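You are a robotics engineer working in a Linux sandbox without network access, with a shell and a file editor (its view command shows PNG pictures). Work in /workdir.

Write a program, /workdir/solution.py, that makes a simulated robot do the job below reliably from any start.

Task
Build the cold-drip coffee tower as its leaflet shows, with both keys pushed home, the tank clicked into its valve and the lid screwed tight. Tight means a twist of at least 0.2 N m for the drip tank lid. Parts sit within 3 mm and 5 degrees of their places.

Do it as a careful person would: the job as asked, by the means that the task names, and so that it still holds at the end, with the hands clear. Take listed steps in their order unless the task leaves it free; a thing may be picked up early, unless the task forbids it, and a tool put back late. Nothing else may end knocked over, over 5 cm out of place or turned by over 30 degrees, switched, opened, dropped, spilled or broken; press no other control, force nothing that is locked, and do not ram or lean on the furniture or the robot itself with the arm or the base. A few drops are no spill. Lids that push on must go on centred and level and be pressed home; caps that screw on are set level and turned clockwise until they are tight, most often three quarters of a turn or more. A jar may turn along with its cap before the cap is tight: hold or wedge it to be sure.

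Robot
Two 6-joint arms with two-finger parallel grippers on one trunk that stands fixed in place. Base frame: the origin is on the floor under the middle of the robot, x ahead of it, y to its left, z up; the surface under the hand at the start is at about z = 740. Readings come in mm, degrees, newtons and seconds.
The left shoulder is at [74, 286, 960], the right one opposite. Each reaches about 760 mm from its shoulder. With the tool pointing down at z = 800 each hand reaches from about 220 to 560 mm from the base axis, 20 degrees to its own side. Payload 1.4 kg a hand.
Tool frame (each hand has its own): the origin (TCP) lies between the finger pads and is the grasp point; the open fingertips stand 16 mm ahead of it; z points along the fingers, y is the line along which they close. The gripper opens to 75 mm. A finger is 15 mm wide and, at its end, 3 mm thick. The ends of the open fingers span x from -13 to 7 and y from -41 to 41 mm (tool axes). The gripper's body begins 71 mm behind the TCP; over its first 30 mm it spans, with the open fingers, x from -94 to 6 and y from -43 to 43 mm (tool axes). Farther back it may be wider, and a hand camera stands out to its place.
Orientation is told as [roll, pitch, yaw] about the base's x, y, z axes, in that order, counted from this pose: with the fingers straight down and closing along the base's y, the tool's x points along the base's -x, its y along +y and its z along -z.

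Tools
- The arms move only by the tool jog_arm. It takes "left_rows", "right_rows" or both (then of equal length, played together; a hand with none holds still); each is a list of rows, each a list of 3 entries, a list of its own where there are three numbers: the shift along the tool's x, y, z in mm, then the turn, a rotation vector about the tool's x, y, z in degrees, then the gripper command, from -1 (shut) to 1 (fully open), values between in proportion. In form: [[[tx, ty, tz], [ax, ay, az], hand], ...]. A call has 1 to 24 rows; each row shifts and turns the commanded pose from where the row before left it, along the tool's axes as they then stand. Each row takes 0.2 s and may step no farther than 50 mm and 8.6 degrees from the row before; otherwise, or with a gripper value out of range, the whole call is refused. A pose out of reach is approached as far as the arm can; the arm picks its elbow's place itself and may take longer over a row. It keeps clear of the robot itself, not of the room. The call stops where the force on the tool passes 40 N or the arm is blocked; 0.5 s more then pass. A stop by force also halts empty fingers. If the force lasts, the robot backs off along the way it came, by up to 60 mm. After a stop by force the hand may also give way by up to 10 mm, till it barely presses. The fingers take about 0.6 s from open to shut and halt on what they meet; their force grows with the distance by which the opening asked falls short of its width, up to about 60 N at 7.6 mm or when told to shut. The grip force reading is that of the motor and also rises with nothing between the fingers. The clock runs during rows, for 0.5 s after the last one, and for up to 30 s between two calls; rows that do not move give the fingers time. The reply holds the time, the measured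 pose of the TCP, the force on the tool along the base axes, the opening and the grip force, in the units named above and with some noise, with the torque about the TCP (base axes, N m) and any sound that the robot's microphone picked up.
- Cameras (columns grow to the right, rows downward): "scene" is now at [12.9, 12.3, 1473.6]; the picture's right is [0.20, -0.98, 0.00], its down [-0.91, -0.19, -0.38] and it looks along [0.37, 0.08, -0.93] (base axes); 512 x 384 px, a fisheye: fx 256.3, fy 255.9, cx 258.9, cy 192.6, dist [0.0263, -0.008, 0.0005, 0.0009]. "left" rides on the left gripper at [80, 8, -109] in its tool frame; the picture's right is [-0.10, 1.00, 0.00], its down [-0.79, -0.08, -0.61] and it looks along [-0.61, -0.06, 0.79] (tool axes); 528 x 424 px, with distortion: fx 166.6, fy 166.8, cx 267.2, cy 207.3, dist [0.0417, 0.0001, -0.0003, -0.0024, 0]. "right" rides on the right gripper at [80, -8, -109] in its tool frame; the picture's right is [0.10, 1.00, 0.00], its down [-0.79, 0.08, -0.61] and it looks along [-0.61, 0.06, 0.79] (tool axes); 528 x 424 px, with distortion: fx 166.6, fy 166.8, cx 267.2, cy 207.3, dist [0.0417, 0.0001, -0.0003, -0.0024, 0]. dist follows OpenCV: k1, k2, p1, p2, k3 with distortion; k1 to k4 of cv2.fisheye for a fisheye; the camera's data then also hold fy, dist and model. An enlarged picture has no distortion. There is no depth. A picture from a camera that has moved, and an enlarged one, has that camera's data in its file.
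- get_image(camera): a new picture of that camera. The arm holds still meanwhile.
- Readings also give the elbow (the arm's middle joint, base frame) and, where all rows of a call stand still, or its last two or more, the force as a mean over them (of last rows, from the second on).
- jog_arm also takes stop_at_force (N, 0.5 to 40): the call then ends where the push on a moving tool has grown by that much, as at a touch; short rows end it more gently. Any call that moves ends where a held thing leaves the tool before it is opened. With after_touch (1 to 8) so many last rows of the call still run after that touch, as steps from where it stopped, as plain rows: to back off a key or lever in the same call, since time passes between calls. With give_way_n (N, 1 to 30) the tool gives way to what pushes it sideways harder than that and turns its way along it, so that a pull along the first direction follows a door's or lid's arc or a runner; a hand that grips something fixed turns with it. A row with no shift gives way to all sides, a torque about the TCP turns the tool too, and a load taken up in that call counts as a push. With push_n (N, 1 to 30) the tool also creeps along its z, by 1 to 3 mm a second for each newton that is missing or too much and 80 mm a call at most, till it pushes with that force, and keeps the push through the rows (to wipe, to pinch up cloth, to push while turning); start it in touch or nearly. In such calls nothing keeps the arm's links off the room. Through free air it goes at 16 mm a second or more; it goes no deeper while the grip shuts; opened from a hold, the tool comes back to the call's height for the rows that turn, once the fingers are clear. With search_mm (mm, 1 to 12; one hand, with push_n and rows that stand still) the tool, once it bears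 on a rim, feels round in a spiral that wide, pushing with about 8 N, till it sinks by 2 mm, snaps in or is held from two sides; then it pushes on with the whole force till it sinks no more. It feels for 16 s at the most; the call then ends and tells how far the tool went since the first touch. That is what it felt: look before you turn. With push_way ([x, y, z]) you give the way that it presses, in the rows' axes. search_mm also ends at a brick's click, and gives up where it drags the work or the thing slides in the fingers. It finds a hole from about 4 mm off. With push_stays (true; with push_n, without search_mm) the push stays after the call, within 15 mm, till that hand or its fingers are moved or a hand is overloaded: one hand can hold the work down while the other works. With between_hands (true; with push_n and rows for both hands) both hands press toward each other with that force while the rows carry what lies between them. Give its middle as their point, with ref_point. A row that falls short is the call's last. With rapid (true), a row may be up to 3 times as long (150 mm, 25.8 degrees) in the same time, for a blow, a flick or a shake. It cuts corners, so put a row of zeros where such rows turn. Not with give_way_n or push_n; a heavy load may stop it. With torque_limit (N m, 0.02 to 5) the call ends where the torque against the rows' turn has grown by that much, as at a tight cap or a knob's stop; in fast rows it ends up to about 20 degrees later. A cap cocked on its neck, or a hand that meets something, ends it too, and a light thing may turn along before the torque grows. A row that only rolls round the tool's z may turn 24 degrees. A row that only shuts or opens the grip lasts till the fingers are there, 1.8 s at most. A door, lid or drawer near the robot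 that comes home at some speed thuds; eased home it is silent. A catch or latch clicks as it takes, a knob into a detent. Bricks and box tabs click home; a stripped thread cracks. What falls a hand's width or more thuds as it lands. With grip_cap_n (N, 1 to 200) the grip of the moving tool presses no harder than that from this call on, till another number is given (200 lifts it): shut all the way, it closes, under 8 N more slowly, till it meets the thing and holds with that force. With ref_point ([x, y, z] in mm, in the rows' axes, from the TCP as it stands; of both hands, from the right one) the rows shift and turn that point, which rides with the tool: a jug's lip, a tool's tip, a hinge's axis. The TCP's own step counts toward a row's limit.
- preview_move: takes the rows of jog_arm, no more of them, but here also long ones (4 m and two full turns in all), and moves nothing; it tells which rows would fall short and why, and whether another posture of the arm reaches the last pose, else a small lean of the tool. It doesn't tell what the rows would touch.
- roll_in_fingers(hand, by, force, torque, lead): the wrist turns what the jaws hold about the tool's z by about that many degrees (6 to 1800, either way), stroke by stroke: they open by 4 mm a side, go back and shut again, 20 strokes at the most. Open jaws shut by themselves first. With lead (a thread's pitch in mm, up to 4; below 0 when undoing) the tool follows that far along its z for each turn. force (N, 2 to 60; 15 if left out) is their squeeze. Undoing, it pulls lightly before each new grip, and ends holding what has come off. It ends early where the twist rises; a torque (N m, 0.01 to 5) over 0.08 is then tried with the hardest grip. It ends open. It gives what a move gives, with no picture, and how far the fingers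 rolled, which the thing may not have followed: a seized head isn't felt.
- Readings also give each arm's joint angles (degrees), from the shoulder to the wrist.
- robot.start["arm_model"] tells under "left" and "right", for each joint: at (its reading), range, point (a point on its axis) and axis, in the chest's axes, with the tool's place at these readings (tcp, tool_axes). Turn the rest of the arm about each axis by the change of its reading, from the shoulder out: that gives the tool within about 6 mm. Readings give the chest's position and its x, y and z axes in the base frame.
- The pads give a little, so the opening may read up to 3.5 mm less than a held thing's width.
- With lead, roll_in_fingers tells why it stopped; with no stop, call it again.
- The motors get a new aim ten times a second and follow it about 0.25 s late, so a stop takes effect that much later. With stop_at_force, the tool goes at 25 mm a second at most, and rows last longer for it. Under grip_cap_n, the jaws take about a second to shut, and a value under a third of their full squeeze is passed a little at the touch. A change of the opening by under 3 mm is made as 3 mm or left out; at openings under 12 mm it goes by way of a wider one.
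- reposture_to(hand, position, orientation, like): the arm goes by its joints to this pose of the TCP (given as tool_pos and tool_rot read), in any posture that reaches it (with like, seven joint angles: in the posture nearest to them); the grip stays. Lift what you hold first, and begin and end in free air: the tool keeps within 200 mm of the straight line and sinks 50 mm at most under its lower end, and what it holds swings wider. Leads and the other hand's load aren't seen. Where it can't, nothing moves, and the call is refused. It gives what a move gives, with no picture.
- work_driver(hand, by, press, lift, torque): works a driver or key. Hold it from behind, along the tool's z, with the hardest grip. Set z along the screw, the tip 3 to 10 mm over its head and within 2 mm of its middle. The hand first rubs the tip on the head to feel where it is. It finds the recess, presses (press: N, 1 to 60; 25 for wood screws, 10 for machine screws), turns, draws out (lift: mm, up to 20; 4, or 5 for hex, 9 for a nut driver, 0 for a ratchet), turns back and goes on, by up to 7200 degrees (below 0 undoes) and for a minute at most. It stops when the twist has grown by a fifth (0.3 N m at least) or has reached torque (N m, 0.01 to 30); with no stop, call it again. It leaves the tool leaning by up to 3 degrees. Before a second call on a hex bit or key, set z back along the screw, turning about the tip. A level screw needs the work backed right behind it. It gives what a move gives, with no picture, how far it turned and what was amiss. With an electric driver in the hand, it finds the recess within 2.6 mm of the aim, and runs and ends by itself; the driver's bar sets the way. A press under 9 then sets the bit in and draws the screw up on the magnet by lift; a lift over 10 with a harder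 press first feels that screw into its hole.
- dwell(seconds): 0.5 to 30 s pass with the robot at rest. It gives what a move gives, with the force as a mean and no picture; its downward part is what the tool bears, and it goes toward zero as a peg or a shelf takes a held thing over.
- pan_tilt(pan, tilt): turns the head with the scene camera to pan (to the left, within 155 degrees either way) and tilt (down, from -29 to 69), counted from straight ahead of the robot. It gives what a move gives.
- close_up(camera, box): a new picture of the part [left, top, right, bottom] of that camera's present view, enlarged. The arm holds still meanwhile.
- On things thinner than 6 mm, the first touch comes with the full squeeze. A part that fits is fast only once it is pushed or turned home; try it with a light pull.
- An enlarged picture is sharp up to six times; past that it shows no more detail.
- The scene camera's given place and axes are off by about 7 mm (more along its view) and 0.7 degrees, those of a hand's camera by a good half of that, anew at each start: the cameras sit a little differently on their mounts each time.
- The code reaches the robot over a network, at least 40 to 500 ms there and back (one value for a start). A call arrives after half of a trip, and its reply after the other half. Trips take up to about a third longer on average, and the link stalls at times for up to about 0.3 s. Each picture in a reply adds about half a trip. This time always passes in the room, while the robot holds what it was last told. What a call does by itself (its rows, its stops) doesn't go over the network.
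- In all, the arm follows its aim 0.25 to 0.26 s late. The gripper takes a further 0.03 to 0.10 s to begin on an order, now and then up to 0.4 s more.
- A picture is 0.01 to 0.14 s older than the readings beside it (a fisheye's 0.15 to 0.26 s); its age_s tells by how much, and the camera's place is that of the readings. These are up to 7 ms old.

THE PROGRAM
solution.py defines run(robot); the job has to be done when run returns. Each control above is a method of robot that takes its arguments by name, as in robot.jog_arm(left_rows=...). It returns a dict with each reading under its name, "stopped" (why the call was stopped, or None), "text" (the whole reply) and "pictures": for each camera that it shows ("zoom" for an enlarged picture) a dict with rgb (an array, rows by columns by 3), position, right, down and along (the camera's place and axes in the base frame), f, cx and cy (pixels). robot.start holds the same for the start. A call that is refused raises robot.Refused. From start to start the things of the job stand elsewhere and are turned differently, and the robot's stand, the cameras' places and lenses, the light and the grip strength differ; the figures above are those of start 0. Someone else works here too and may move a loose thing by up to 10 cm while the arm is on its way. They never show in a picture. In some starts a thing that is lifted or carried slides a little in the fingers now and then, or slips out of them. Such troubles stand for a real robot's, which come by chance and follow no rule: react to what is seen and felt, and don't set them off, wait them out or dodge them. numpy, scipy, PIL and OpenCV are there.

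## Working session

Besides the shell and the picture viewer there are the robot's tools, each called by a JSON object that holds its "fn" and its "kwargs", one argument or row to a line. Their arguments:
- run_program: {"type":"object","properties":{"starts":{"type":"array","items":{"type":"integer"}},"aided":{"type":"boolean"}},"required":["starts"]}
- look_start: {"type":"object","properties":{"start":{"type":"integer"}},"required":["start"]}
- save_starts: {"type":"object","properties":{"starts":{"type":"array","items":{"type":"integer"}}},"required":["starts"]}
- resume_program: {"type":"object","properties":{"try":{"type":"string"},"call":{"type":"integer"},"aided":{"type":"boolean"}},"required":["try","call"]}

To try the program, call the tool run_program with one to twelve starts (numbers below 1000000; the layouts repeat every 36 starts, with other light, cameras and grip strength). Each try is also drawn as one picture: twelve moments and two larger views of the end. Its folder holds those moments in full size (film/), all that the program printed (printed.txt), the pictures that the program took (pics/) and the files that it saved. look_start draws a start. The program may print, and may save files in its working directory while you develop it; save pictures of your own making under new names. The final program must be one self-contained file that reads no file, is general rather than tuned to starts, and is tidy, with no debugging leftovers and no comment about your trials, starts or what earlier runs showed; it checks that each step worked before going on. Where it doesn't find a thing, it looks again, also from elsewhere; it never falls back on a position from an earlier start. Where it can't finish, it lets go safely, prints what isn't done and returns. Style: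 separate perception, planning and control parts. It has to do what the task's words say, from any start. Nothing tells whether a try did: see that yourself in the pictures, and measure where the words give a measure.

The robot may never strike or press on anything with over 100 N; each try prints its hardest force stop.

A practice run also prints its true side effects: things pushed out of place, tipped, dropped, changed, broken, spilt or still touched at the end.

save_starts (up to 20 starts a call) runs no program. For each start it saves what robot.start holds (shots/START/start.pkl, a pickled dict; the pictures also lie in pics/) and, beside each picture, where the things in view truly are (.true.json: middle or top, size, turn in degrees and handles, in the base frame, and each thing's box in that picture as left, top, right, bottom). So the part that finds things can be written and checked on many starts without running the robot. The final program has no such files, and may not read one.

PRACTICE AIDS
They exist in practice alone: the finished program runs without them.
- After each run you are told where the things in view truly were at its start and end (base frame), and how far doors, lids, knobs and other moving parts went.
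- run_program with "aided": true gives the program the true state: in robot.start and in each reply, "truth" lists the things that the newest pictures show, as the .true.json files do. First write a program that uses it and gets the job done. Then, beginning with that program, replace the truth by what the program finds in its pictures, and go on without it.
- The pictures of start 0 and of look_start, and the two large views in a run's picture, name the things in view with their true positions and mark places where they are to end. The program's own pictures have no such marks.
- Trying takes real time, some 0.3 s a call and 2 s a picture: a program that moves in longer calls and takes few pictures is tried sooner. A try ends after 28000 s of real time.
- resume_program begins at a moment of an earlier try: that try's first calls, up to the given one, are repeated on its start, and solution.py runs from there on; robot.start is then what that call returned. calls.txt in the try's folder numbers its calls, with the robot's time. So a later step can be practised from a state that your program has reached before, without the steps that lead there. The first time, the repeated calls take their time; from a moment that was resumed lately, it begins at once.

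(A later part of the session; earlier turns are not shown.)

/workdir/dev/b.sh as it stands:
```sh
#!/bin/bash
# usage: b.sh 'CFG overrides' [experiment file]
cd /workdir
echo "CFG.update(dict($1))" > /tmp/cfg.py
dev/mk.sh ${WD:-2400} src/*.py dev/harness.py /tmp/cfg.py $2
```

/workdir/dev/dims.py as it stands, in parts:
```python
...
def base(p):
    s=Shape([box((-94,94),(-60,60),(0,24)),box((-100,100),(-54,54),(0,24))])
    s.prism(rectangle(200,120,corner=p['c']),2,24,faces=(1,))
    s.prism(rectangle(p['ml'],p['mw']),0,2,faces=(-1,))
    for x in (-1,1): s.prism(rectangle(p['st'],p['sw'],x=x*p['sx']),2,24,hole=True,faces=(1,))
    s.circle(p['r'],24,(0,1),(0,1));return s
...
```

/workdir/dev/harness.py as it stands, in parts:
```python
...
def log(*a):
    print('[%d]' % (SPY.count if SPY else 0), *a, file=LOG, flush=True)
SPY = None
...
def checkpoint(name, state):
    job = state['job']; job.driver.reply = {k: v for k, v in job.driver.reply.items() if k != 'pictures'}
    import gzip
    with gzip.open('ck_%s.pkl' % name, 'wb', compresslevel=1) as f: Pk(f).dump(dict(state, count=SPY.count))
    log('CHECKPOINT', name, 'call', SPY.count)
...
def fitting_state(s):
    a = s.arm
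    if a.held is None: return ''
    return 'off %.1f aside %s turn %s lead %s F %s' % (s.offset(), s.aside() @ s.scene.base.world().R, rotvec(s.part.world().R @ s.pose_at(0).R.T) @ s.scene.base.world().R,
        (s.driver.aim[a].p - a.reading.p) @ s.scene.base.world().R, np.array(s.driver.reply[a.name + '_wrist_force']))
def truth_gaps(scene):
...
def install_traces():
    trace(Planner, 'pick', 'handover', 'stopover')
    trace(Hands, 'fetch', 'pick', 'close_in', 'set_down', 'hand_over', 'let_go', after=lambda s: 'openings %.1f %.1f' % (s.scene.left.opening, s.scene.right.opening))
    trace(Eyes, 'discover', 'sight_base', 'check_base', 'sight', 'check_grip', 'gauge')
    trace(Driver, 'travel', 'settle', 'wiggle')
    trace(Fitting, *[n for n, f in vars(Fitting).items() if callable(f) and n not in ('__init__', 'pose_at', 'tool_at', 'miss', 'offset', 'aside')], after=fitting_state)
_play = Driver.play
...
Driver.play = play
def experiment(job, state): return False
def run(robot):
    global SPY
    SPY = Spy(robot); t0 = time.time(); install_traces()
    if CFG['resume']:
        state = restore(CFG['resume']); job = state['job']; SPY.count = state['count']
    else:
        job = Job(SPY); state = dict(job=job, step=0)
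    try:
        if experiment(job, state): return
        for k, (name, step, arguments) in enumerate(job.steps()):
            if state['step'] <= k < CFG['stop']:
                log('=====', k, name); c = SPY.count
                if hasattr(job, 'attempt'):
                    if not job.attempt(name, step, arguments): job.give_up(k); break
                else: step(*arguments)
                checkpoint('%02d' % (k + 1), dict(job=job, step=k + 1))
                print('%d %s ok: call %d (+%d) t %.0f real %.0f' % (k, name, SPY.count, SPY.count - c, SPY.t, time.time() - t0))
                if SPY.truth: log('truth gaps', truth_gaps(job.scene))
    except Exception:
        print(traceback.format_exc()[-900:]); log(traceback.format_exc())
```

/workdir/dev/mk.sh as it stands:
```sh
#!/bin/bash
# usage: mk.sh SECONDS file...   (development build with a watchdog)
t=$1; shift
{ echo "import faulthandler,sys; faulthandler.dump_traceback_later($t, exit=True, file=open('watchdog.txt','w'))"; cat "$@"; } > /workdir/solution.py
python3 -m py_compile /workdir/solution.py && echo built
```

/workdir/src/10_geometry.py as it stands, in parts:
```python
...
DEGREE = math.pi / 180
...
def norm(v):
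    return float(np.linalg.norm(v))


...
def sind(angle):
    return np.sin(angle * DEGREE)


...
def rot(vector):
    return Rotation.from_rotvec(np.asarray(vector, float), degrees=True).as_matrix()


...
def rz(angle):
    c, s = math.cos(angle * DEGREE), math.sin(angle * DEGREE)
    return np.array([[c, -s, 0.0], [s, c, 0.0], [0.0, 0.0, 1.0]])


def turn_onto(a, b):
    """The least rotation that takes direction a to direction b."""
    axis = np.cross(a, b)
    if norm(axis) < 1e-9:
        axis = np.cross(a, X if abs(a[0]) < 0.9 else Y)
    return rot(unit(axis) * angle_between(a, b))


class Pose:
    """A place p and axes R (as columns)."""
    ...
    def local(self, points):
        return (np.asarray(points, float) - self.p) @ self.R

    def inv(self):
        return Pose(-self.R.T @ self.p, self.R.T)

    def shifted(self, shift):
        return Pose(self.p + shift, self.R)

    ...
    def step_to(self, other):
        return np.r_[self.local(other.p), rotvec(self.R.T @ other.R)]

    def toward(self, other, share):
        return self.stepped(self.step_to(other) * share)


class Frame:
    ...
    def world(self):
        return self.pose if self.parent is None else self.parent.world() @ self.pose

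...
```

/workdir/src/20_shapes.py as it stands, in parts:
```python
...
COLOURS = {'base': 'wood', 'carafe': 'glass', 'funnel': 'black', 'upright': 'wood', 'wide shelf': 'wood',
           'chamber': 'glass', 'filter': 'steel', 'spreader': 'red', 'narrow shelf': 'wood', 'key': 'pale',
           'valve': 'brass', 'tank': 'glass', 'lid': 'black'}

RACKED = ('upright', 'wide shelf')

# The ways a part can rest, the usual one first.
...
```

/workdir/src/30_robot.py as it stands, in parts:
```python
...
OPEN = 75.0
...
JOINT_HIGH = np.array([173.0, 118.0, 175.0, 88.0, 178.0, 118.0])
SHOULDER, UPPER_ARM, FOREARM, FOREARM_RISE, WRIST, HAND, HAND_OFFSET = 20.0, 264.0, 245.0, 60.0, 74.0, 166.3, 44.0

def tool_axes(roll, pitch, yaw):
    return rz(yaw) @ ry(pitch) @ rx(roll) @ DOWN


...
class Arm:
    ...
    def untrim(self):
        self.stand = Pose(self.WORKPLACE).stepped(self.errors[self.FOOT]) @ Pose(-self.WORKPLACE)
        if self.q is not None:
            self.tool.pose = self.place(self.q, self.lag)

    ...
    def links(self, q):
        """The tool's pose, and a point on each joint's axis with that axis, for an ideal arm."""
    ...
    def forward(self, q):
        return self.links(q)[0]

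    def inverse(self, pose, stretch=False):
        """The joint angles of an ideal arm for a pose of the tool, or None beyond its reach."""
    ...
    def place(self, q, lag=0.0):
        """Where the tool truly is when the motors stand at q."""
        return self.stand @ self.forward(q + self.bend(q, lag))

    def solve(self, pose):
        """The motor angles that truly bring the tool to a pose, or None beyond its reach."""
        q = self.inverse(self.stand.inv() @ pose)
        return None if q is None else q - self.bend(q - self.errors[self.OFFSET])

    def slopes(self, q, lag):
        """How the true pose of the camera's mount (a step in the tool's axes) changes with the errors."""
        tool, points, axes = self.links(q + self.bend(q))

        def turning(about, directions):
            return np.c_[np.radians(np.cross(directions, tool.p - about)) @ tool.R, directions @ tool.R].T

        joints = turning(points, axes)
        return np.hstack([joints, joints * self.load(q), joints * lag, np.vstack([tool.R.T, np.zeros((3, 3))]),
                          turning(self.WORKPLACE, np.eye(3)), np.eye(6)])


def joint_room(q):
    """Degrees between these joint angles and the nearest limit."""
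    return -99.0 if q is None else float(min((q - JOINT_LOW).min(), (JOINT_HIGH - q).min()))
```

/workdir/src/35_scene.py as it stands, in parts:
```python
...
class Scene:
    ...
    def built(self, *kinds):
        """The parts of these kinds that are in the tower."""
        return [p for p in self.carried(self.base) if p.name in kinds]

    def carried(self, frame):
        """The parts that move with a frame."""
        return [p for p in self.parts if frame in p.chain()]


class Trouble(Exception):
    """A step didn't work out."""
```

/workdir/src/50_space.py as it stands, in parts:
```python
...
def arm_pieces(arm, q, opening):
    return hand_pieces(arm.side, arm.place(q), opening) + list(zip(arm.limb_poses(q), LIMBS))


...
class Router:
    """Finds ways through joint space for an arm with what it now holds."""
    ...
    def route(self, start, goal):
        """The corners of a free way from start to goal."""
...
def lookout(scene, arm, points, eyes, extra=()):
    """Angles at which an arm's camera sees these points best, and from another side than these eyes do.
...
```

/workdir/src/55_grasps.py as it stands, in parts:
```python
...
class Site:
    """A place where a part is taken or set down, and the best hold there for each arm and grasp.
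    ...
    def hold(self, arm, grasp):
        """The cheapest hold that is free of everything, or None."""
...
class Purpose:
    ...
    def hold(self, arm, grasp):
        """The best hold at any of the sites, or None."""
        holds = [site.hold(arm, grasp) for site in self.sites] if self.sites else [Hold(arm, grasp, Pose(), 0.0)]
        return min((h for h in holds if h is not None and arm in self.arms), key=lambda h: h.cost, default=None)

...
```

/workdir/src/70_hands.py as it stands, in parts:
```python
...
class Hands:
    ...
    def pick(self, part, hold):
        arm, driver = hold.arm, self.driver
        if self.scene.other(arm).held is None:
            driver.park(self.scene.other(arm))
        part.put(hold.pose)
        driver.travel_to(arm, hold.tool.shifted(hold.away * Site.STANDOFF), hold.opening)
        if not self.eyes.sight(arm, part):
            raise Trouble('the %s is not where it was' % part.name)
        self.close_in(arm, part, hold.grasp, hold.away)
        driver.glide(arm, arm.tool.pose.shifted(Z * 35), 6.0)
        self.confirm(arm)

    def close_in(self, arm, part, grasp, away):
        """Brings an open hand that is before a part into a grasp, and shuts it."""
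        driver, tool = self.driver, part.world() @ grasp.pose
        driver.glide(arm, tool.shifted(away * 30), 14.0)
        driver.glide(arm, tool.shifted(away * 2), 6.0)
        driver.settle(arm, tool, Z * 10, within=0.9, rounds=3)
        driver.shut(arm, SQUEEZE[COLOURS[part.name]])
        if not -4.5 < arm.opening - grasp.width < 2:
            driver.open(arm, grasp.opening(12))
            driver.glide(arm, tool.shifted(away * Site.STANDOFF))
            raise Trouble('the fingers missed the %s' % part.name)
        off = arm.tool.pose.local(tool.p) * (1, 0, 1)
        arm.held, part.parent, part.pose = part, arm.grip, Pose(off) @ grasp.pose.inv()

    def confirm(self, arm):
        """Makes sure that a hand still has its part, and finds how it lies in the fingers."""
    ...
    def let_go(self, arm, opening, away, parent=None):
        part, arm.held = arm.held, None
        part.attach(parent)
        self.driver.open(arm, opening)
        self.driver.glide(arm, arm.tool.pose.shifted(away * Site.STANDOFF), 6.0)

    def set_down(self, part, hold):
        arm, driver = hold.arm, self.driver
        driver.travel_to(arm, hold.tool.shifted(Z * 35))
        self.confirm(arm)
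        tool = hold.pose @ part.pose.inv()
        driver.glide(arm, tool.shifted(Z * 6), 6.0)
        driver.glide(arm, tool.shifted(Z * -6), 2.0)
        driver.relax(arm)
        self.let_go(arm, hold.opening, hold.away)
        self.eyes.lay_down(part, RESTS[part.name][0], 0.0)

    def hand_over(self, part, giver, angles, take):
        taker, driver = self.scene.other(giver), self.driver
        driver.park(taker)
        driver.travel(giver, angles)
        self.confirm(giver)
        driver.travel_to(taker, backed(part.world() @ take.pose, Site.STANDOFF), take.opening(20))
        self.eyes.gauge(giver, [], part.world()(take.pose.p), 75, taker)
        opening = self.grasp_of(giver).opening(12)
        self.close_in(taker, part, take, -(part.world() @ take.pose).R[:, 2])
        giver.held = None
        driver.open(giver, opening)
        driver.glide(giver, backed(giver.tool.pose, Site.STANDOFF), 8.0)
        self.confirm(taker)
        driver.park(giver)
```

```bash
cd /workdir && python3 - <<'E'
p='src/30_robot.py';s=open(p).read()
s=s.replace('''SHOULDER, UPPER_ARM''','''STIFFNESS = np.array([80.0, 80.0, 80.0, 10.0, 10.0, 10.0]) * DEGREE  # N m for each degree
SHOULDER, UPPER_ARM''',1)
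s=s.replace('''    def slopes(self, q, lag):''','''    def strain(self, q, force, point, torque=(0, 0, 0)):
        """How far beyond q the soft motors must aim to exert a force, at a point in the tool's axes, and a torque."""
        tool, points, axes = self.links(q)
        return (axes * (np.cross(tool(point) - points, force) / 1000 + torque)).sum(1) / STIFFNESS

    def slopes(self, q, lag):''')
open(p,'w').write(s)
p='src/20_shapes.py';s=open(p).read()
s=s.replace('''
RACKED = ''','''WEIGHTS = {'carafe': 1.0, 'funnel': 0.15, 'upright': 0.85, 'wide shelf': 0.55, 'chamber': 0.8, 'filter': 0.15,
           'spreader': 0.2, 'narrow shelf': 0.45, 'key': 0.05, 'valve': 0.4, 'tank': 0.9, 'lid': 0.2}
RACKED = ''')
open(p,'w').write(s)
E
cat > src/60_driver.py <<'E'


# =============================================================================
# Control: moving the arms
# =============================================================================

NONE = np.zeros(3)


class Driver:
    """Moves the arms, and keeps the scene's arms up to date with the readings.

    An arm's aim is the joint angles that its motors are told. The joints are springs, so the aim must lie beyond
    the wanted angles by the strain of whatever the hand carries or presses with.
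    """

    FRICTION = 0.17

    def __init__(self, robot, scene):
        self.robot, self.scene = robot, scene
        self.note(robot.start)
        self.aim = {arm: arm.q for arm in scene.arms}
        self.asked = {arm: OPEN for arm in scene.arms}

    def note(self, reply):
        self.reply = reply
        for arm in self.scene.arms:
            arm.note(Pose(reply[arm.name + '_tool_pos'], tool_axes(*reply[arm.name + '_tool_rot'])),
                     reply[arm.name + '_opening'])

    def play(self, arm, aims, **options):
        """Runs through these aims, one a row; says whether it got to the end."""
        way = [self.aim[arm]]
        for aim in aims:
            step, last = arm.forward(way[-1]).step_to(arm.forward(aim)), way[-1]
            count = math.ceil(max(norm(step[:3]) / 46, norm(step[3:]) / 8.1, 1))
            way += [last + (aim - last) * (k + 1) / count for k in range(count)]
        poses = [arm.forward(q) for q in way]
        steps = [a.step_to(b).tolist() for a, b in zip(poses, poses[1:])]
        for part in np.array_split(np.arange(len(steps)), math.ceil(len(steps) / 24)):
            rows = [[steps[k][:3], steps[k][3:], 2 * self.asked[arm] / OPEN - 1] for k in part]
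            self.note(self.robot.jog_arm(**{arm.name + '_rows': rows}, **options))
            self.aim[arm] = way[part[-1] + 1]
            if self.reply['stopped'] or 'out of reach' in self.reply['text']:
                self.aim[arm] = arm.q
                return False
        return True

    def burden(self, arm, q):
        """The strain that it takes to carry what the hand holds."""
        return sum((arm.strain(q, Z * WEIGHTS[part.name], arm.tool.pose.local(part.world()(part.shape.middle)))
                    for part in self.scene.carried(arm.grip)), np.zeros(6))

    @staticmethod
    def angles(arm, pose):
        q = arm.solve(pose)
        if joint_room(q) < 0:
            raise Trouble('a pose is out of reach')
        return q

    def aim_for(self, arm, pose, force=NONE, point=NONE, torque=NONE):
        """The aim that keeps the tool at a pose while it presses with a force at a point of it."""
        q = self.angles(arm, pose)
        return q + self.burden(arm, q) + arm.strain(q, force, point, torque)

    def travel(self, arm, goal, opening=None):
        """Goes round everything to these joint angles."""
        arm.untrim()
        widest = arm.opening if opening is None else max(opening, arm.opening)
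        if opening is not None:
            self.asked[arm] = opening
        router = Router(self.scene, arm, widest)
        steps = router.steps(router.route(arm.q, goal))
        if not self.play(arm, [q + self.burden(arm, q) for q in steps or [goal]]):
            raise Trouble('the %s arm was stopped on its way' % arm.name)

    def travel_to(self, arm, pose, opening=None):
        arm.untrim()
        self.travel(arm, self.angles(arm, pose), opening)

    def park(self, arm):
        """Takes an arm out of the way and out of the head camera's view."""
        q = arm.inverse(Pose((170, 560 * arm.side, 980), tool_axes(0, 0, 60 * arm.side)))
        if np.abs(q - arm.q).max() > 4:
            self.travel(arm, q, None if arm.held else OPEN)

    def line(self, arm, start, goal, pace):
        """The angles along a straight way between two poses, by so many mm a row."""
        step = start.step_to(goal)
        count = math.ceil(max(norm(step[:3]) / pace, 3 * norm(step[3:]) / pace, 1))
        return [self.angles(arm, start.toward(goal, (k + 1) / count)) for k in range(count)]

    def glide(self, arm, *poses, pace=8.0):
        """Goes straight from pose to pose."""
        way = [arm.q]
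        for start, goal in zip((arm.tool.pose,) + poses, poses):
            way += self.line(arm, start, goal, pace)
        return self.play(arm, [q + self.burden(arm, q) + self.FRICTION * np.clip((q - last) / 0.1, -1, 1)
                               for last, q in zip(way, way[1:])])

    def lean(self, arm, aim, rows=3):
        """Changes the aim smoothly."""
        start = self.aim[arm]
        return self.play(arm, [start + (aim - start) * (k + 1) / rows for k in range(rows)])

    def relax(self, arm, carrying=True):
        """Stops pressing, and stops carrying too if something else has taken the weight."""
        self.lean(arm, arm.q + carrying * self.burden(arm, arm.q), 2)

    def settle(self, arm, pose, point=NONE, within=0.5, loose=None, rounds=4):
        """Works against the joints' friction till a point of the tool is where it is in a pose; tells what is left.

        Along the direction loose, three times as much is let pass. The wrist sticks and jumps, so it is left alone
        if it can be.
        """
        goal = self.angles(arm, pose)
        for turn in range(rounds + 1):
            miss = pose(point) - arm.tool.pose(point)
            left = norm(miss if loose is None else miss - loose * (loose @ miss) * 2 / 3)
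            wrist = np.where(np.abs(goal - arm.q) > 0.7, 0.6 * (goal - arm.q), 0.0) * (0, 0, 0, 1, 1, 1)
            if turn == rounds or left < within and (turn > 1 or not wrist.any()):
                return left
            slopes = np.array([arm.place(arm.q + d)(point) - arm.place(arm.q)(point) for d in 0.1 * np.eye(6)]).T / 0.1
            change = wrist + np.r_[np.linalg.lstsq(slopes[:, :3], 0.7 * miss - slopes @ wrist, rcond=0.05)[0], 0, 0, 0]
            self.lean(arm, self.aim[arm] + np.clip(change, -1.5, 1.5), 2)

    def open(self, arm, opening):
        self.asked[arm] = opening
        self.play(arm, [self.aim[arm]] * 2)

    def shut(self, arm, force):
        self.asked[arm] = 0.0
        self.play(arm, [self.aim[arm]] * 5, grip_cap_n=force)
E
python3 - <<'E'
p='/workdir/src/70_hands.py';s=open(p).read()
s=s.replace("shifted(Z * 35), 6.0)","shifted(Z * 35), pace=7.0)")
s=s.replace('''        driver.glide(arm, tool.shifted(away * 30), 14.0)
        driver.glide(arm, tool.shifted(away * 2), 6.0)
        driver.settle(arm, tool, Z * 10, within=0.9, rounds=3)''','''        driver.glide(arm, tool.shifted(away * 35), tool, pace=8.0)
        driver.settle(arm, tool, Z * 10, within=1.3, rounds=3)''')
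s=s.replace("Site.STANDOFF), 6.0)","Site.STANDOFF), pace=8.0)").replace("Site.STANDOFF), 8.0)","Site.STANDOFF))")
s=s.replace('''        driver.glide(arm, tool.shifted(Z * 6), 6.0)
        driver.glide(arm, tool.shifted(Z * -6), 2.0)
        driver.relax(arm)
''','''        driver.glide(arm, tool.shifted(Z * 4), pace=6.0)
        driver.lean(arm, driver.aim_for(arm, tool.shifted(-Z), -2.5 * Z), 5)
        driver.relax(arm, carrying=False)
''')
open(p,'w').write(s)
p='/workdir/dev/harness.py';s=open(p).read()
s=s.replace("(s.driver.aim[a].p - a.reading.p) @ s.scene.base.world().R,","s.driver.aim[a] - a.q - s.driver.burden(a, a.q),")
s=s.replace("np.array(s.driver.reply[a.name + '_wrist_force']))","np.array(s.driver.reply[a.name + '_wrist_force']) @ s.scene.base.world().R)")
s=s.replace("'miss', 'offset', 'aside')","'miss', 'offset', 'aside', 'aim', 'tipped')")
open(p,'w').write(s)
E
cat > src/75_fitter.py <<'E'


# =============================================================================
# Control: putting parts into their seats
# =============================================================================

class Fitting:
    """One part on its way into its seat. Its distance from there is called its offset."""

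    def __init__(self, job, hold):
        self.scene, self.eyes, self.driver, self.hands = job.scene, job.eyes, job.driver, job.hands
        self.hold, self.arm, self.seat, self.part = hold, hold.arm, hold.seat, hold.arm.held
        self.place = (self.scene.base.world().inv() @ hold.pose).shifted(self.seat.way * self.seat.short)
        self.way = self.scene.base.world().R @ self.seat.way
        self.hosts = self.scene.built(*self.seat.hosts)
        self.nose = np.array([-21.0, 0, 4]) if self.part.name == 'key' else NONE
        self.helper = None

    def pose_at(self, offset):
        return self.scene.base.world() @ self.place.shifted(-self.seat.way * offset)

    def tool_at(self, offset):
        return self.pose_at(offset) @ self.part.pose.inv()

    def miss(self):
        """From the part's nose to where that is in the seat."""
        return self.pose_at(0)(self.nose) - self.part.world()(self.nose)

    def offset(self):
        return float(self.way @ self.miss())

    def aside(self):
        return self.miss() - self.way * self.offset()

    def aim(self, pose, force):
        """The aim that keeps the part at a pose while its nose presses with a force."""
        return self.driver.aim_for(self.arm, pose @ self.part.pose.inv(), force, self.part.pose(self.nose))

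    def call_helper(self):
        """Brings the other hand's camera to where it sees the rim from another side."""
        other = self.scene.other(self.arm)
        rim = self.pose_at(self.seat.depth - 1)
        points = rim(self.nose) + self.part.shape.half[:2].max() * np.array([X, -X, Y, -Y]) * 0.5 - self.way * 4
        way_out = [self.tool_at(0), self.tool_at(0).shifted(self.hold.away * Site.STANDOFF)]
        extra = [piece for q in map(self.arm.solve, way_out) if q is not None for piece in arm_pieces(self.arm, q, OPEN)]
        angles = lookout(self.scene, other, points, [self.arm.tool.pose(self.arm.lens)], extra)
        if angles is not None and other.held is None:
            self.driver.travel(other, angles, OPEN)
            self.helper = other

    def gauge(self):
        rim = self.pose_at(self.seat.depth)(self.nose)
        radius = 100 if 'shelf' in self.part.name else 55
        return self.eyes.gauge(self.arm, self.hosts, rim - self.way * 8, radius, self.helper)

    def hover(self, offset, within):
        """Brings the part to an offset and lines it up there."""
        self.driver.glide(self.arm, self.tool_at(offset + 2), pace=4.0)
        self.gauge()
        self.driver.settle(self.arm, self.tool_at(offset), self.part.pose(self.nose), within, self.way)

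    def advance(self, offset, force):
        """Presses on toward an offset for as long as the part moves; says whether it got there."""
        for _ in range(12):
            before = self.offset()
            self.driver.lean(self.arm, self.aim(self.pose_at(max(before - 3, offset - 1)), self.way * force))
            if self.offset() < offset + 1 or self.offset() > before - 0.7:
                break
        return self.offset() < offset + 1

    def stir(self, size, force):
        """Presses, and meanwhile circles the nose and twists the part to and fro."""
        pose, across, aims = self.pose_at(self.offset() - 1), turn_onto(Z, self.way), []
        for k in range(1, 17):
            swell, out = math.sin(math.pi * k / 16) ** 0.5, across @ rz(45 * k) @ X
            turned = pose.turned(rot(self.way * swell * sind(100 * k)), pose(self.nose))
            aims.append(self.aim(turned.shifted(out * size * swell), (self.way + 0.4 * out * swell) * force))
        self.driver.play(self.arm, aims)

    def enter(self):
        rim = self.seat.depth
        self.hover(rim + 3, 0.7)
        if self.advance(rim - 4.5, 2):
            return True
        for size in (1.5, 3.0):
            self.stir(size, 2)
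            if self.advance(rim - 4.5, 2):
                return True
        return False

    def present(self):
        self.driver.travel_to(self.arm, self.tool_at(self.seat.depth + 20))
        self.hands.confirm(self.arm)
        if COLOURS[self.part.name] in ('wood', 'pale'):
            self.call_helper()
        self.gauge()

    def finish(self):
        arm, driver, seat = self.arm, self.driver, self.seat
        if self.offset() > seat.short + 5:
            driver.glide(arm, self.tool_at(seat.short + 1), pace=4.0)
        if not seat.short:
            self.advance(-3, 3)
        if self.offset() > seat.short + 2.5:
            raise Trouble('the %s does not go all the way in' % self.part.name)
        driver.relax(arm, carrying=False)
        self.hands.let_go(arm, self.hold.opening, self.hold.away, self.scene.base)
        self.part.pose, seat.part = self.place, self.part

    def run(self):
        self.present()
        if not self.enter():
            raise Trouble('the %s does not go in' % self.part.name)
        self.finish()
E
python3 - <<'E'
p='/workdir/dev/harness.py';s=open(p).read()
s=s.replace('''def experiment(job''','''_present = Fitting.present
def present(s):
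    _present(s); checkpoint('%02dp' % STEP[0], dict(job=JOB[0], step=STEP[0], fitting=s))
Fitting.present = present
STEP, JOB = [0], [None]
def experiment(job''')
s=s.replace("        if experiment(job, state): return\n","        JOB[0] = job; STEP[0] = state['step']\n        if experiment(job, state): return\n")
s=s.replace("log('=====', k, name); c = SPY.count","log('=====', k, name); c = SPY.count; STEP[0] = k")
open(p,'w').write(s)
E
dev/b.sh 'stop=7'
```

```text
built
```

{"fn": "run_program", "kwargs": {
  "starts": [0],
  "aided": true
}}

```text
start 0: the program ran to its end; ended at 509 s after 253 calls; force stops 0; side effects: none; picture: runs/019_start0/film.png
truly, at the start (base frame, mm): coffee tower base middle [423.0, 50.0, 752.0], turned -102.0 degrees; stepped upright middle [498.0, 222.0, 754.0], turned -84.0 degrees; tusk key middle [268.0, 73.0, 751.0], turned -132.0 degrees; stepped upright middle [489.0, 309.0, 754.0], turned -84.0 degrees; tusk key middle [299.0, -306.0, 751.0], turned -90.0 degrees; wide shelf middle [465.0, 399.0, 753.0], turned 6.0 degrees; narrow shelf middle [585.0, 41.0, 745.0], turned 103.0 degrees; coffee carafe middle [452.0, -119.0, 776.0], turned -176.0 degrees; carafe funnel middle [262.0, -143.0, 749.0], turned -26.0 degrees; grounds chamber middle [421.0, -281.0, 780.0], turned 135.0 degrees; mesh filter middle [589.0, -154.0, 777.0], turned -10.0 degrees; drip spreader middle [280.0, -29.0, 748.0], turned 138.0 degrees; drip valve middle [548.0, -466.0, 762.0], turned 79.0 degrees; drip tank middle [357.0, -170.0, 769.0], turned 179.0 degrees; drip tank lid middle [414.0, -379.0, 747.0], turned -89.0 degrees; draining block middle [540.0, -305.0, 749.0], turned -90.0 degrees
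truly, at the end (base frame, mm): coffee tower base middle [423.0, 50.0, 752.0], turned -102.0 degrees; stepped upright middle [411.0, -7.0, 883.0], turned 168.0 degrees; tusk key middle [268.0, 73.0, 751.0], turned -132.0 degrees; stepped upright middle [435.0, 107.0, 883.0], turned 168.0 degrees; tusk key middle [299.0, -306.0, 751.0], turned -90.0 degrees; wide shelf middle [423.0, 50.0, 872.0], turned -102.0 degrees; narrow shelf middle [585.0, 41.0, 745.0], turned 103.0 degrees; coffee carafe middle [422.0, 51.0, 792.0], turned -158.0 degrees; carafe funnel middle [421.0, 51.0, 829.0], turned -8.0 degrees; grounds chamber middle [421.0, -281.0, 780.0], turned 135.0 degrees; mesh filter middle [589.0, -154.0, 777.0], turned -10.0 degrees; drip spreader middle [280.0, -29.0, 748.0], turned 138.0 degrees; drip valve middle [548.0, -466.0, 762.0], turned 79.0 degrees; drip tank middle [357.0, -170.0, 769.0], turned 179.0 degrees; drip tank lid middle [414.0, -379.0, 747.0], turned -89.0 degrees; biscuit railing middle [285.0, -570.0, 764.0], turned -90.0 degrees
0 finding the parts ok: call 18 (+18) t 13 real 43
1 calibrating ok: call 56 (+38) t 125 real 144
2 the carafe ok: call 85 (+29) t 173 real 209
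3 the funnel ok: call 113 (+28) t 223 real 280
4 the upright ok: call 146 (+33) t 276 real 357
5 the upright ok: call 198 (+52) t 390 real 551
6 the wide shelf ok: call 253 (+55) t 509 real 737
```

```bash
cd /workdir/runs/019_start0; sed -n '/===== 2/,$p' log.txt | grep -v "travel\|    fit\|  gauge left\|  gauge right" | cut -c1-230; grep "truth gaps" log.txt | head -1
```

```text
[56] ===== 2 the carafe
[57] check_base -> True (1.4s) 
[57]  pick -> Hold(left t30 w58@[ 0.  0. 38.] c0.0 o75) (0.1s) 
[60]   sight left carafe -> True (0.8s) 
[63]    settle left P[ 449.8 -116.6  778.1] [ 0.  0. 10.] -> 0.87 (2.5s) 
[64]   close_in left carafe Grasp [-0.4  0.4  0.9] -> None (7.7s) openings 56.2 74.9
[66]   check_grip left -> 0.73 (0.9s) 
[66]  pick carafe Hold(left t30 w58@[ 0.  0. 38.] c0.0 o75) -> None (19.6s) openings 56.2 74.9
[66] fetch carafe Purpose -> Hold(left t30 w57@[-0.4 -0.2 36. ] c0.0 o69) (19.7s) openings 56.2 74.9
[68]   check_grip left -> 0.72 (1.2s) 
[70]   gauge -> [0.76,0.83] (4.4s) off 22.8 aside [ 2.3 -2.  -0. ] turn [ 0.1 -0.  -0. ] lead [-0.2 -0.3  0.   0.  -0.1 -0.4] F [-1.2 -1.1 -1.7]
[70] CHECKPOINT 02p call 70
[70]  present -> None (13.7s) off 22.8 aside [ 2.3 -2.  -0. ] turn [ 0.1 -0.  -0. ] lead [-0.2 -0.3  0.   0.  -0.1 -0.4] F [-1.2 -1.1 -1.7]
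[73]    gauge -> [0.73,0.83] (2.4s) off 12.0 aside [ 1.9 -0.2 -0. ] turn [-0.2  0.  -0.3] lead [-0.3  0.3  0.   0.1 -0.2 -0.1] F [2.  3.3 0.6]
[77]    settle left P[418.1  50.  803.4] [18.1  1.  31.5] 0.70 [ 0.  0. -1.] -> 0.60 (6.5s) 
[77]   hover 9 0.70 -> None (12.1s) off 9.0 aside [ 0.1  0.6 -0. ] turn [ 0.2 -0.3 -0.2] lead [-0.3 -0.   0.2 -0.2 -0.2  0. ] F [-0.7  2.1 -0.7]
[79]   advance 1.50 2 -> True (4.5s) off 1.5 aside [-0.1 -1.5 -0. ] turn [ 0.2 -0.2 -0.2] lead [-0.1  0.8  0.5  0.6 -0.   0.2] F [-0.5 -0.1  3.2]
[79]  enter -> True (16.7s) off 1.5 aside [-0.1 -1.5 -0. ] turn [ 0.2 -0.2 -0.2] lead [-0.1  0.8  0.5  0.6 -0.   0.2] F [-0.5 -0.1  3.2]
[80]   advance -3 3 -> False (1.9s) off 1.0 aside [-0.1 -1.6 -0. ] turn [ 0.3 -0.2 -0.3] lead [-0.1  1.3  0.9  0.7 -0.   0.2] F [0.3 0.7 4.7]
[83]   let_go left 69.40 [-0.4  0.2  0.9] base -> None (3.3s) openings 69.1 74.9
[83]  finish -> None (6.8s) 
[83] run -> None (37.1s) 
[85] CHECKPOINT 03 call 85
[85] truth gaps base [-4.5  0.7  0.1]; upright [-3.7  0.6 -0.3]; key [-5.4  0.2  0. ]; upright [-3.5  1.6 -0.3]; key [-5.2  0.8  0. ]; wide shelf [-2.8  1.9  0.2]; narrow shelf [-4.   0.2  0. ]; carafe [-4.5  0.7  2.1]; funnel [-4
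[85] ===== 3 the funnel
[86] check_base -> True (1.3s) 
[86]  pick -> Hold(left t15 w48@[-2.3  0.  22.2] c0.4 o68) (4.2s) 
[89]   sight left funnel -> True (0.7s) 
[93]    settle left P[ 257.3 -140.2  762.2] [ 0.  0. 10.] -> 1.26 (2.7s) 
[94]   close_in left funnel Grasp [-0.1  0.2  1. ] -> None (8.3s) openings 46.8 74.9
[96]   check_grip left -> 0.78 (0.9s) 
[96]  pick funnel Hold(left t15 w48@[-2.3  0.  22.2] c0.4 o68) -> None (24.4s) openings 46.8 74.9
[96] fetch funnel Purpose -> Hold(left t15 w48@[-2.7 -0.7 21.5] c2.3 o60) (28.7s) openings 46.8 74.9
[98]   check_grip left -> 0.75 (1.0s) 
[100]   gauge -> [0.77,0.73] (2.7s) off 26.6 aside [ 3.3 -2.1 -0. ] turn [ 0.6 -0.6 -0.1] lead [-0.4 -0.9  0.8 -0.4 -0.3 -0.3] F [-2.  -5.8  0.3]
[100] CHECKPOINT 03p call 100
[100]  present -> None (11.1s) off 26.6 aside [ 3.3 -2.1 -0. ] turn [ 0.6 -0.6 -0.1] lead [-0.4 -0.9  0.8 -0.4 -0.3 -0.3] F [-2.  -5.8  0.3]
[103]    gauge -> [0.81,0.69] (3.0s) off 15.3 aside [ 3.3  0.9 -0. ] turn [-0.1 -0.2 -0.1] lead [-0.5 -0.1  0.8 -0.5 -0.5 -0.5] F [-0.6  0.7  0.9]
[105]    settle left P[416.4  51.7 854.2] [ 3.4  0.7 21. ] 0.70 [ 0.  0. -1.] -> 0.69 (3.6s) 
[105]   hover 11 0.70 -> None (9.9s) off 9.8 aside [-0.  -0.6 -0. ] turn [ 0.1 -0.1 -0.1] lead [-0.3 -0.   0.1  0.  -0.2 -0.2] F [-0.8  0.1  0. ]
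[106]   advance 3.50 2 -> True (2.1s) off 3.7 aside [-0.5 -1.3 -0. ] turn [ 0.3 -0.2 -0. ] lead [0.1 0.3 0.1 0.7 0.1 0. ] F [-0.3  0.5  1.3]
[106]  enter -> True (12.0s) off 3.7 aside [-0.5 -1.3 -0. ] turn [ 0.3 -0.2 -0. ] lead [0.1 0.3 0.1 0.7 0.1 0. ] F [-0.3  0.5  1.3]
[108]   advance -3 3 -> False (5.0s) off -0.7 aside [-0.8 -2.   0. ] turn [ 0.6 -0.3 -0. ] lead [-0.1  1.   1.2 -0.6  0.1  0. ] F [ 1.8 -0.   5.1]
[111]   let_go left 60.00 [-0.2  0.2  1. ] base -> None (4.0s) openings 59.8 74.9
[111]  finish -> None (11.2s) 
[111] run -> None (34.2s) 
[113] CHECKPOINT 04 call 113
[113] truth gaps base [-4.4  0.8  0.1]; upright [-3.7  0.6 -0.3]; key [-5.4  0.2  0. ]; upright [-3.5  1.6 -0.3]; key [-5.2  0.8  0. ]; wide shelf [-2.8  1.9  0.2]; narrow shelf [-4.   0.2  0. ]; carafe [-3.4 -0.2  2.1]; funnel [-
[113] ===== 4 the upright
[114] check_base -> True (1.2s) 
[114]  pick -> Hold(left t15 w56@[  0.  -11.3 104.6] c2.4 o75) (0.1s) 
[117]   sight left upright -> True (1.1s) 
[120]    settle left P[461.6 219.  765. ] [ 0.  0. 10.] -> 0.60 (2.0s) 
[121]   close_in left upright Grasp [0.3 0.  1. ] -> None (7.1s) openings 55.2 74.9
[123]   check_grip left -> 0.91 (0.9s) 
[123]  pick upright Hold(left t15 w56@[  0.  -11.3 104.6] c2.4 o75) -> None (17.7s) openings 55.2 74.9
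[123] fetch upright Purpose -> Hold(left t77 w56@[  0.2 -12.2 104.2] c1.8 o68) (17.8s) openings 55.2 74.9
[126]   check_grip left -> 0.93 (1.0s) 
[126]   call_helper -> None (0.3s) off 41.3 aside [ 7.   2.2 -0. ] turn [-0.4  0.4 -0.4] lead [-0.7 -0.1  0.7  0.3 -0.1 -0.4] F [ 0.2  0.2 -0.3]
[128]   gauge -> [0.90,0.79] (2.7s) off 41.5 aside [ 7.5  0.8 -0. ] turn [-0.5  1.4 -0.7] lead [-0.7 -0.1  0.7  0.3 -0.1 -0.4] F [ 0.2  0.2 -0.3]
[128] CHECKPOINT 04p call 128
[128]  present -> None (17.6s) off 41.5 aside [ 7.5  0.8 -0. ] turn [-0.5  1.4 -0.7] lead [-0.7 -0.1  0.7  0.3 -0.1 -0.4] F [ 0.2  0.2 -0.3]
[131]    gauge -> [0.85,0.76] (2.0s) off 21.7 aside [ 2.9  0.2 -0. ] turn [-0.1  0.1 -0.4] lead [-0.4 -0.  -0.1  1.3  0.2 -0.8] F [ 0.7 -0.8 -0.5]
[135]    settle left P[408.2   6.1 872. ] [98.5  0.2 38.1] 0.70 [ 0.  0. -1.] -> 0.81 (6.8s) 
[135]   hover 21.50 0.70 -> None (12.2s) off 19.3 aside [-0.3  0.1 -0. ] turn [ 0.1 -0.   0.3] lead [-0.4 -0.7 -0.1  1.3 -0.  -0.5] F [ 0.1 -0.9 -1.3]
[138]   advance 14.00 2 -> True (7.3s) off 11.3 aside [-0.8 -0.1 -0. ] turn [ 0.3 -0.3  0.1] lead [-0.1  0.3  0.6  0.6  1.2  0.3] F [ 0.6 -0.1  0. ]
[138]  enter -> True (19.5s) off 11.3 aside [-0.8 -0.1 -0. ] turn [ 0.3 -0.3  0.1] lead [-0.1  0.3  0.6  0.6  1.2  0.3] F [ 0.6 -0.1  0. ]
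[141]   advance -3 3 -> False (4.8s) off -1.4 aside [0.6 0.2 0. ] turn [0.3 0.1 0.2] lead [-0.1  1.2  0.8  1.5  2.3 -0.6] F [1.4 0.  4.8]
[144]   let_go left 68.40 [0.2 1.  0.2] base -> None (3.8s) openings 68.4 74.9
[144]  finish -> None (13.0s) 
[144] run -> None (50.2s) 
[146] CHECKPOINT 05 call 146
[146] truth gaps base [-4.5  0.7  0.1]; upright [-3.7  1.   0.4]; key [-5.4  0.2  0. ]; upright [-3.5 -0.4 -0.3]; key [-5.2  0.8  0. ]; wide shelf [-2.8 -0.1  0.2]; narrow shelf [-4.   0.2  0. ]; carafe [-3.5 -0.3  2.1]; funnel [-
[146] ===== 5 the upright
[147] check_base -> True (1.3s) 
[147]   handover [[2.11,left,Grasp],[2.17,left,Grasp],[2.41,left,Grasp],[2.42,left,Grasp]] -> [[2.11,left,Grasp],[ 52.6  40.9 114.1 -56.9  70.7  40.4],Grasp] (0.3s) 
[147]  pick -> Hold(left t0 w36@[  0.   -3.3 138.5] c1.8 o56) (0.5s) 
[149]   sight left upright -> True (0.7s) 
[153]    settle left P[485.9 311.9 757. ] [ 0.  0. 10.] -> 1.93 (5.3s) 
[154]   close_in left upright Grasp [ 0. -0.  1.] -> None (11.4s) openings 35.3 74.9
[156]   check_grip left -> 0.94 (1.0s) 
[156]  pick upright Hold(left t0 w36@[  0.   -3.3 138.5] c1.8 o56) -> None (20.6s) openings 35.3 74.9
[156]  handover [[0.00,left,Grasp]] -> [[0.00,left,Grasp],[ 52.5  40.7 114.1 -56.8  70.7  40.4],Grasp] (0.2s) 
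[160]   check_grip left -> 0.86 (1.4s) 
[166]    settle right P[ 384.3 -191.   917.8] [ 0.  0. 10.] -> 0.26 (1.8s) 
[167]   close_in right upright Grasp [-0.2 -0.3  0.9] -> None (11.0s) openings 35.3 11.5
[170]   check_grip right -> 0.81 (0.9s) 
[173]  hand_over upright left [ 52.5  40.7 114.1 -56.8  70.7  40.4] Grasp -> None (78.9s) openings 74.9 11.3
[173] fetch upright Purpose -> Hold(right t60 w12@[ -1.2  -0.4 188.6] c1.1 o24) (100.3s) openings 74.9 11.3
[176]   check_grip right -> 0.80 (1.4s) 
[177]   call_helper -> None (9.3s) off 39.7 aside [-1.5  8.4 -0. ] turn [-1.2 -0.6  0.1] lead [ 0.2 -0.1  0.5 -0.1  0.4  0.2] F [-1.5  0.6 -1.5]
[179]   gauge -> [0.76,0.90] (2.4s) off 40.8 aside [-0.5  3.4 -0. ] turn [-0.3 -0.5 -0.1] lead [ 0.2 -0.1  0.5 -0.1  0.4  0.2] F [-1.5  0.6 -1.5]
[179] CHECKPOINT 05p call 179
[179]  present -> None (30.5s) off 40.8 aside [-0.5  3.4 -0. ] turn [-0.3 -0.5 -0.1] lead [ 0.2 -0.1  0.5 -0.1  0.4  0.2] F [-1.5  0.6 -1.5]
[182]    gauge -> [0.77,0.90] (2.2s) off 23.8 aside [-0.2  1.3 -0. ] turn [ 0.1  0.  -0.2] lead [ 0.2  0.1  0.4 -0.1  0.2  0.2] F [-0.2  1.  -0.3]
[185]    settle right P[430.3 108.5 954.9] [161.6  -1.6  95.7] 0.70 [ 0.  0. -1.] -> 0.51 (6.2s) 
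[185]   hover 21.50 0.70 -> None (12.3s) off 21.4 aside [ 0.3 -0.4 -0. ] turn [ 0.2  0.1 -0.2] lead [ 0.2 -0.9  1.2 -0.7  0.2 -0.1] F [ 3.8 -0.8 -1.1]
[187]   advance 14.00 2 -> False (5.6s) off 16.8 aside [ 0.4 -0.1 -0. ] turn [0.1 0.1 0.2] lead [ 0.1  0.9  0.9  0.4 -0.9  0.3] F [ 3.8 -0.8  3.3]
[188]   stir 1.50 2 -> None (9.6s) off 6.5 aside [ 0.6 -2.2 -0. ] turn [0.7 0.5 0. ] lead [ 0.1 -0.5  0.9  0.6 -0.6 -0.3] F [ 1.6 -0.6 -0.5]
[189]   advance 14.00 2 -> True (3.4s) off 4.7 aside [ 0.8 -2.2 -0. ] turn [ 0.7  0.6 -0. ] lead [ 0.1 -0.6  1.4  0.2 -0.7 -0.3] F [ 1.  -0.6  0. ]
[189]  enter -> True (30.9s) off 4.7 aside [ 0.8 -2.2 -0. ] turn [ 0.7  0.6 -0. ] lead [ 0.1 -0.6  1.4  0.2 -0.7 -0.3] F [ 1.  -0.6  0. ]
[192]   advance -3 3 -> False (8.9s) off -0.7 aside [ 0.9 -0.6  0. ] turn [0.2 0.2 0.3] lead [ 0.   1.3  1.   0.8 -1.4  0.5] F [1.2 0.4 3.3]
[195]   let_go right 24.50 [-0.8  0.2  0.5] base -> None (5.4s) openings 74.9 24.2
[195]  finish -> None (16.4s) 
[195] run -> None (77.8s) 
[198] CHECKPOINT 06 call 198
[198] truth gaps base [-4.4  0.8  0.1]; upright [-3.7  1.1  0.4]; key [-5.4  0.2  0. ]; upright [-4.2  0.5  0.4]; key [-5.2  0.8  0. ]; wide shelf [-2.8 -0.1  0.2]; narrow shelf [-4.   0.2  0. ]; carafe [-3.4 -0.2  2.1]; funnel [-
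[198] ===== 6 the wide shelf
[199] check_base -> True (1.3s) 
[199]   handover [[2.92,left,Grasp],[2.99,left,Grasp],[3.38,left,Grasp],[3.64,left,Grasp]] -> [[3.38,left,Grasp],[ 54.   28.2 122.4 -47.6  68.2 -19.5],Grasp] (0.3s) 
[199]  pick -> Hold(left t30 w58@[-0.4  0.  17.7] c1.8 o75) (0.7s) 
[201]   sight left wide shelf -> True (0.8s) 
[205]    settle left P[461.5 402.  765.8] [ 0.  0. 10.] -> 1.51 (3.1s) 
[206]   close_in left wide shelf Grasp [-0.5 -0.1  0.9] -> None (8.3s) openings 57.1 74.9
[208]   check_grip left -> 0.95 (1.3s) 
[208]  pick wide shelf Hold(left t30 w58@[-0.4  0.  17.7] c1.8 o75) -> None (18.1s) openings 57.1 74.9
[208]  handover [[0.00,left,Grasp]] -> [[0.00,left,Grasp],[ 53.9  28.2 122.5 -47.7  68.1 -19.4],Grasp] (0.2s) 
[211]   check_grip left -> 0.91 (1.2s) 
[220]    settle right P[ 340.9 -193.   919.6] [ 0.  0. 10.] -> 1.11 (4.8s) 
[221]   close_in right wide shelf Grasp [-0.1 -0.6  0.8] -> None (13.0s) openings 57.1 57.1
[224]   check_grip right -> 0.89 (1.1s) 
[226]  hand_over wide shelf left [ 53.9  28.2 122.5 -47.7  68.1 -19.4] Grasp -> None (78.5s) openings 74.9 57.1
[226] fetch wide shelf Purpose -> Hold(right t75 w58@[45.   0.1 10.7] c1.8 o70) (97.5s) openings 74.9 57.1
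[229]   check_grip right -> 0.90 (1.1s) 
[231]   call_helper -> None (11.5s) off 174.4 aside [ 0.6  1.6 -0. ] turn [0.2 0.2 0.3] lead [ 0.2 -0.3  0.3 -0.5  0.4  0.5] F [-1.  -0.5 -1.1]
[234]   gauge -> [0.86,0.76] (2.9s) off 174.3 aside [ 1.2  2.2 -0. ] turn [0.2 0.2 0.1] lead [ 0.2 -0.3  0.3 -0.5  0.4  0.5] F [-1.  -0.5 -1.1]
[234] CHECKPOINT 06p call 234
[234]  present -> None (26.8s) off 174.3 aside [ 1.2  2.2 -0. ] turn [0.2 0.2 0.1] lead [ 0.2 -0.3  0.3 -0.5  0.4  0.5] F [-1.  -0.5 -1.1]
[238]    gauge -> [0.93,0.76] (3.3s) off 160.6 aside [ 1.4  1.3 -0. ] turn [ 0.1  0.1 -0.1] lead [ 0.3  0.3  0.3 -0.4  0.2  0. ] F [-0.1 -1.3  0.7]
[241]    settle right P[ 408.6    5.8 1033.8] [-2.9 -0.1 46.8] 0.70 [ 0.  0. -1.] -> 0.29 (5.7s) 
[241]   hover 157.30 0.70 -> None (12.4s) off 156.8 aside [-0.1 -0.2 -0. ] turn [0.1 0.1 0.2] lead [ 0.3  0.   0.2 -0.2  0.2  0.1] F [ 0.6 -0.4 -0.3]
[242]   advance 149.80 2 -> True (2.2s) off 141.0 aside [ 3.1 -2.6 -0. ] turn [ 2.1  1.8 -0.1] lead [ 0.2  0.   0.5 -0.1  0.6  0.2] F [0.7 0.4 1.2]
[242]  enter -> True (14.6s) off 141.0 aside [ 3.1 -2.6 -0. ] turn [ 2.1  1.8 -0.1] lead [ 0.2  0.   0.5 -0.1  0.6  0.2] F [0.7 0.4 1.2]
[246]   advance -3 3 -> False (5.9s) off -0.2 aside [0.7 1.5 0. ] turn [ 0.1 -0.2  0. ] lead [ 0.2  1.3  0.9  2.8  1.5 -0.1] F [-0.3  0.3  5.3]
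[249]   let_go right 70.30 [-0.2 -0.9  0.3] base -> None (3.4s) openings 74.9 70.1
[249]  finish -> None (30.4s) 
[249] run -> None (71.7s) 
[253] CHECKPOINT 07 call 253
[253] truth gaps base [-4.5  0.7  0.1]; upright [-4.8  1.   0.4]; key [-5.4  0.2  0. ]; upright [-4.2  0.4  0.4]; key [-5.2  0.8  0. ]; wide shelf [-4.5  0.7  0.3]; narrow shelf [-4.   0.2  0. ]; carafe [-3.5 -0.3  2.1]; funnel [-
[18] truth gaps base [-4.2  0.9  0.1]; upright [-3.7  0.6 -0.3]; key [-5.4  0.2  0. ]; upright [-3.5  1.6 -0.3]; key [-5.2  0.8  0. ]; wide shelf [-2.8  1.9  0.2]; narrow shelf [-4.   0.2  0. ]; carafe [-4.   0.3  0.1]; funnel [-4.4  1.   0.5]; chamber [-4.5 -0.1  0. ]; filter [-2.1 -0.4  0.1]; spreader [-4.1  1.1  0.5]; valve [-4.5 -0.1  0.1]; tank [-4.9  0.2 -0. ]; lid [-5.1  0.2  0.3]
```

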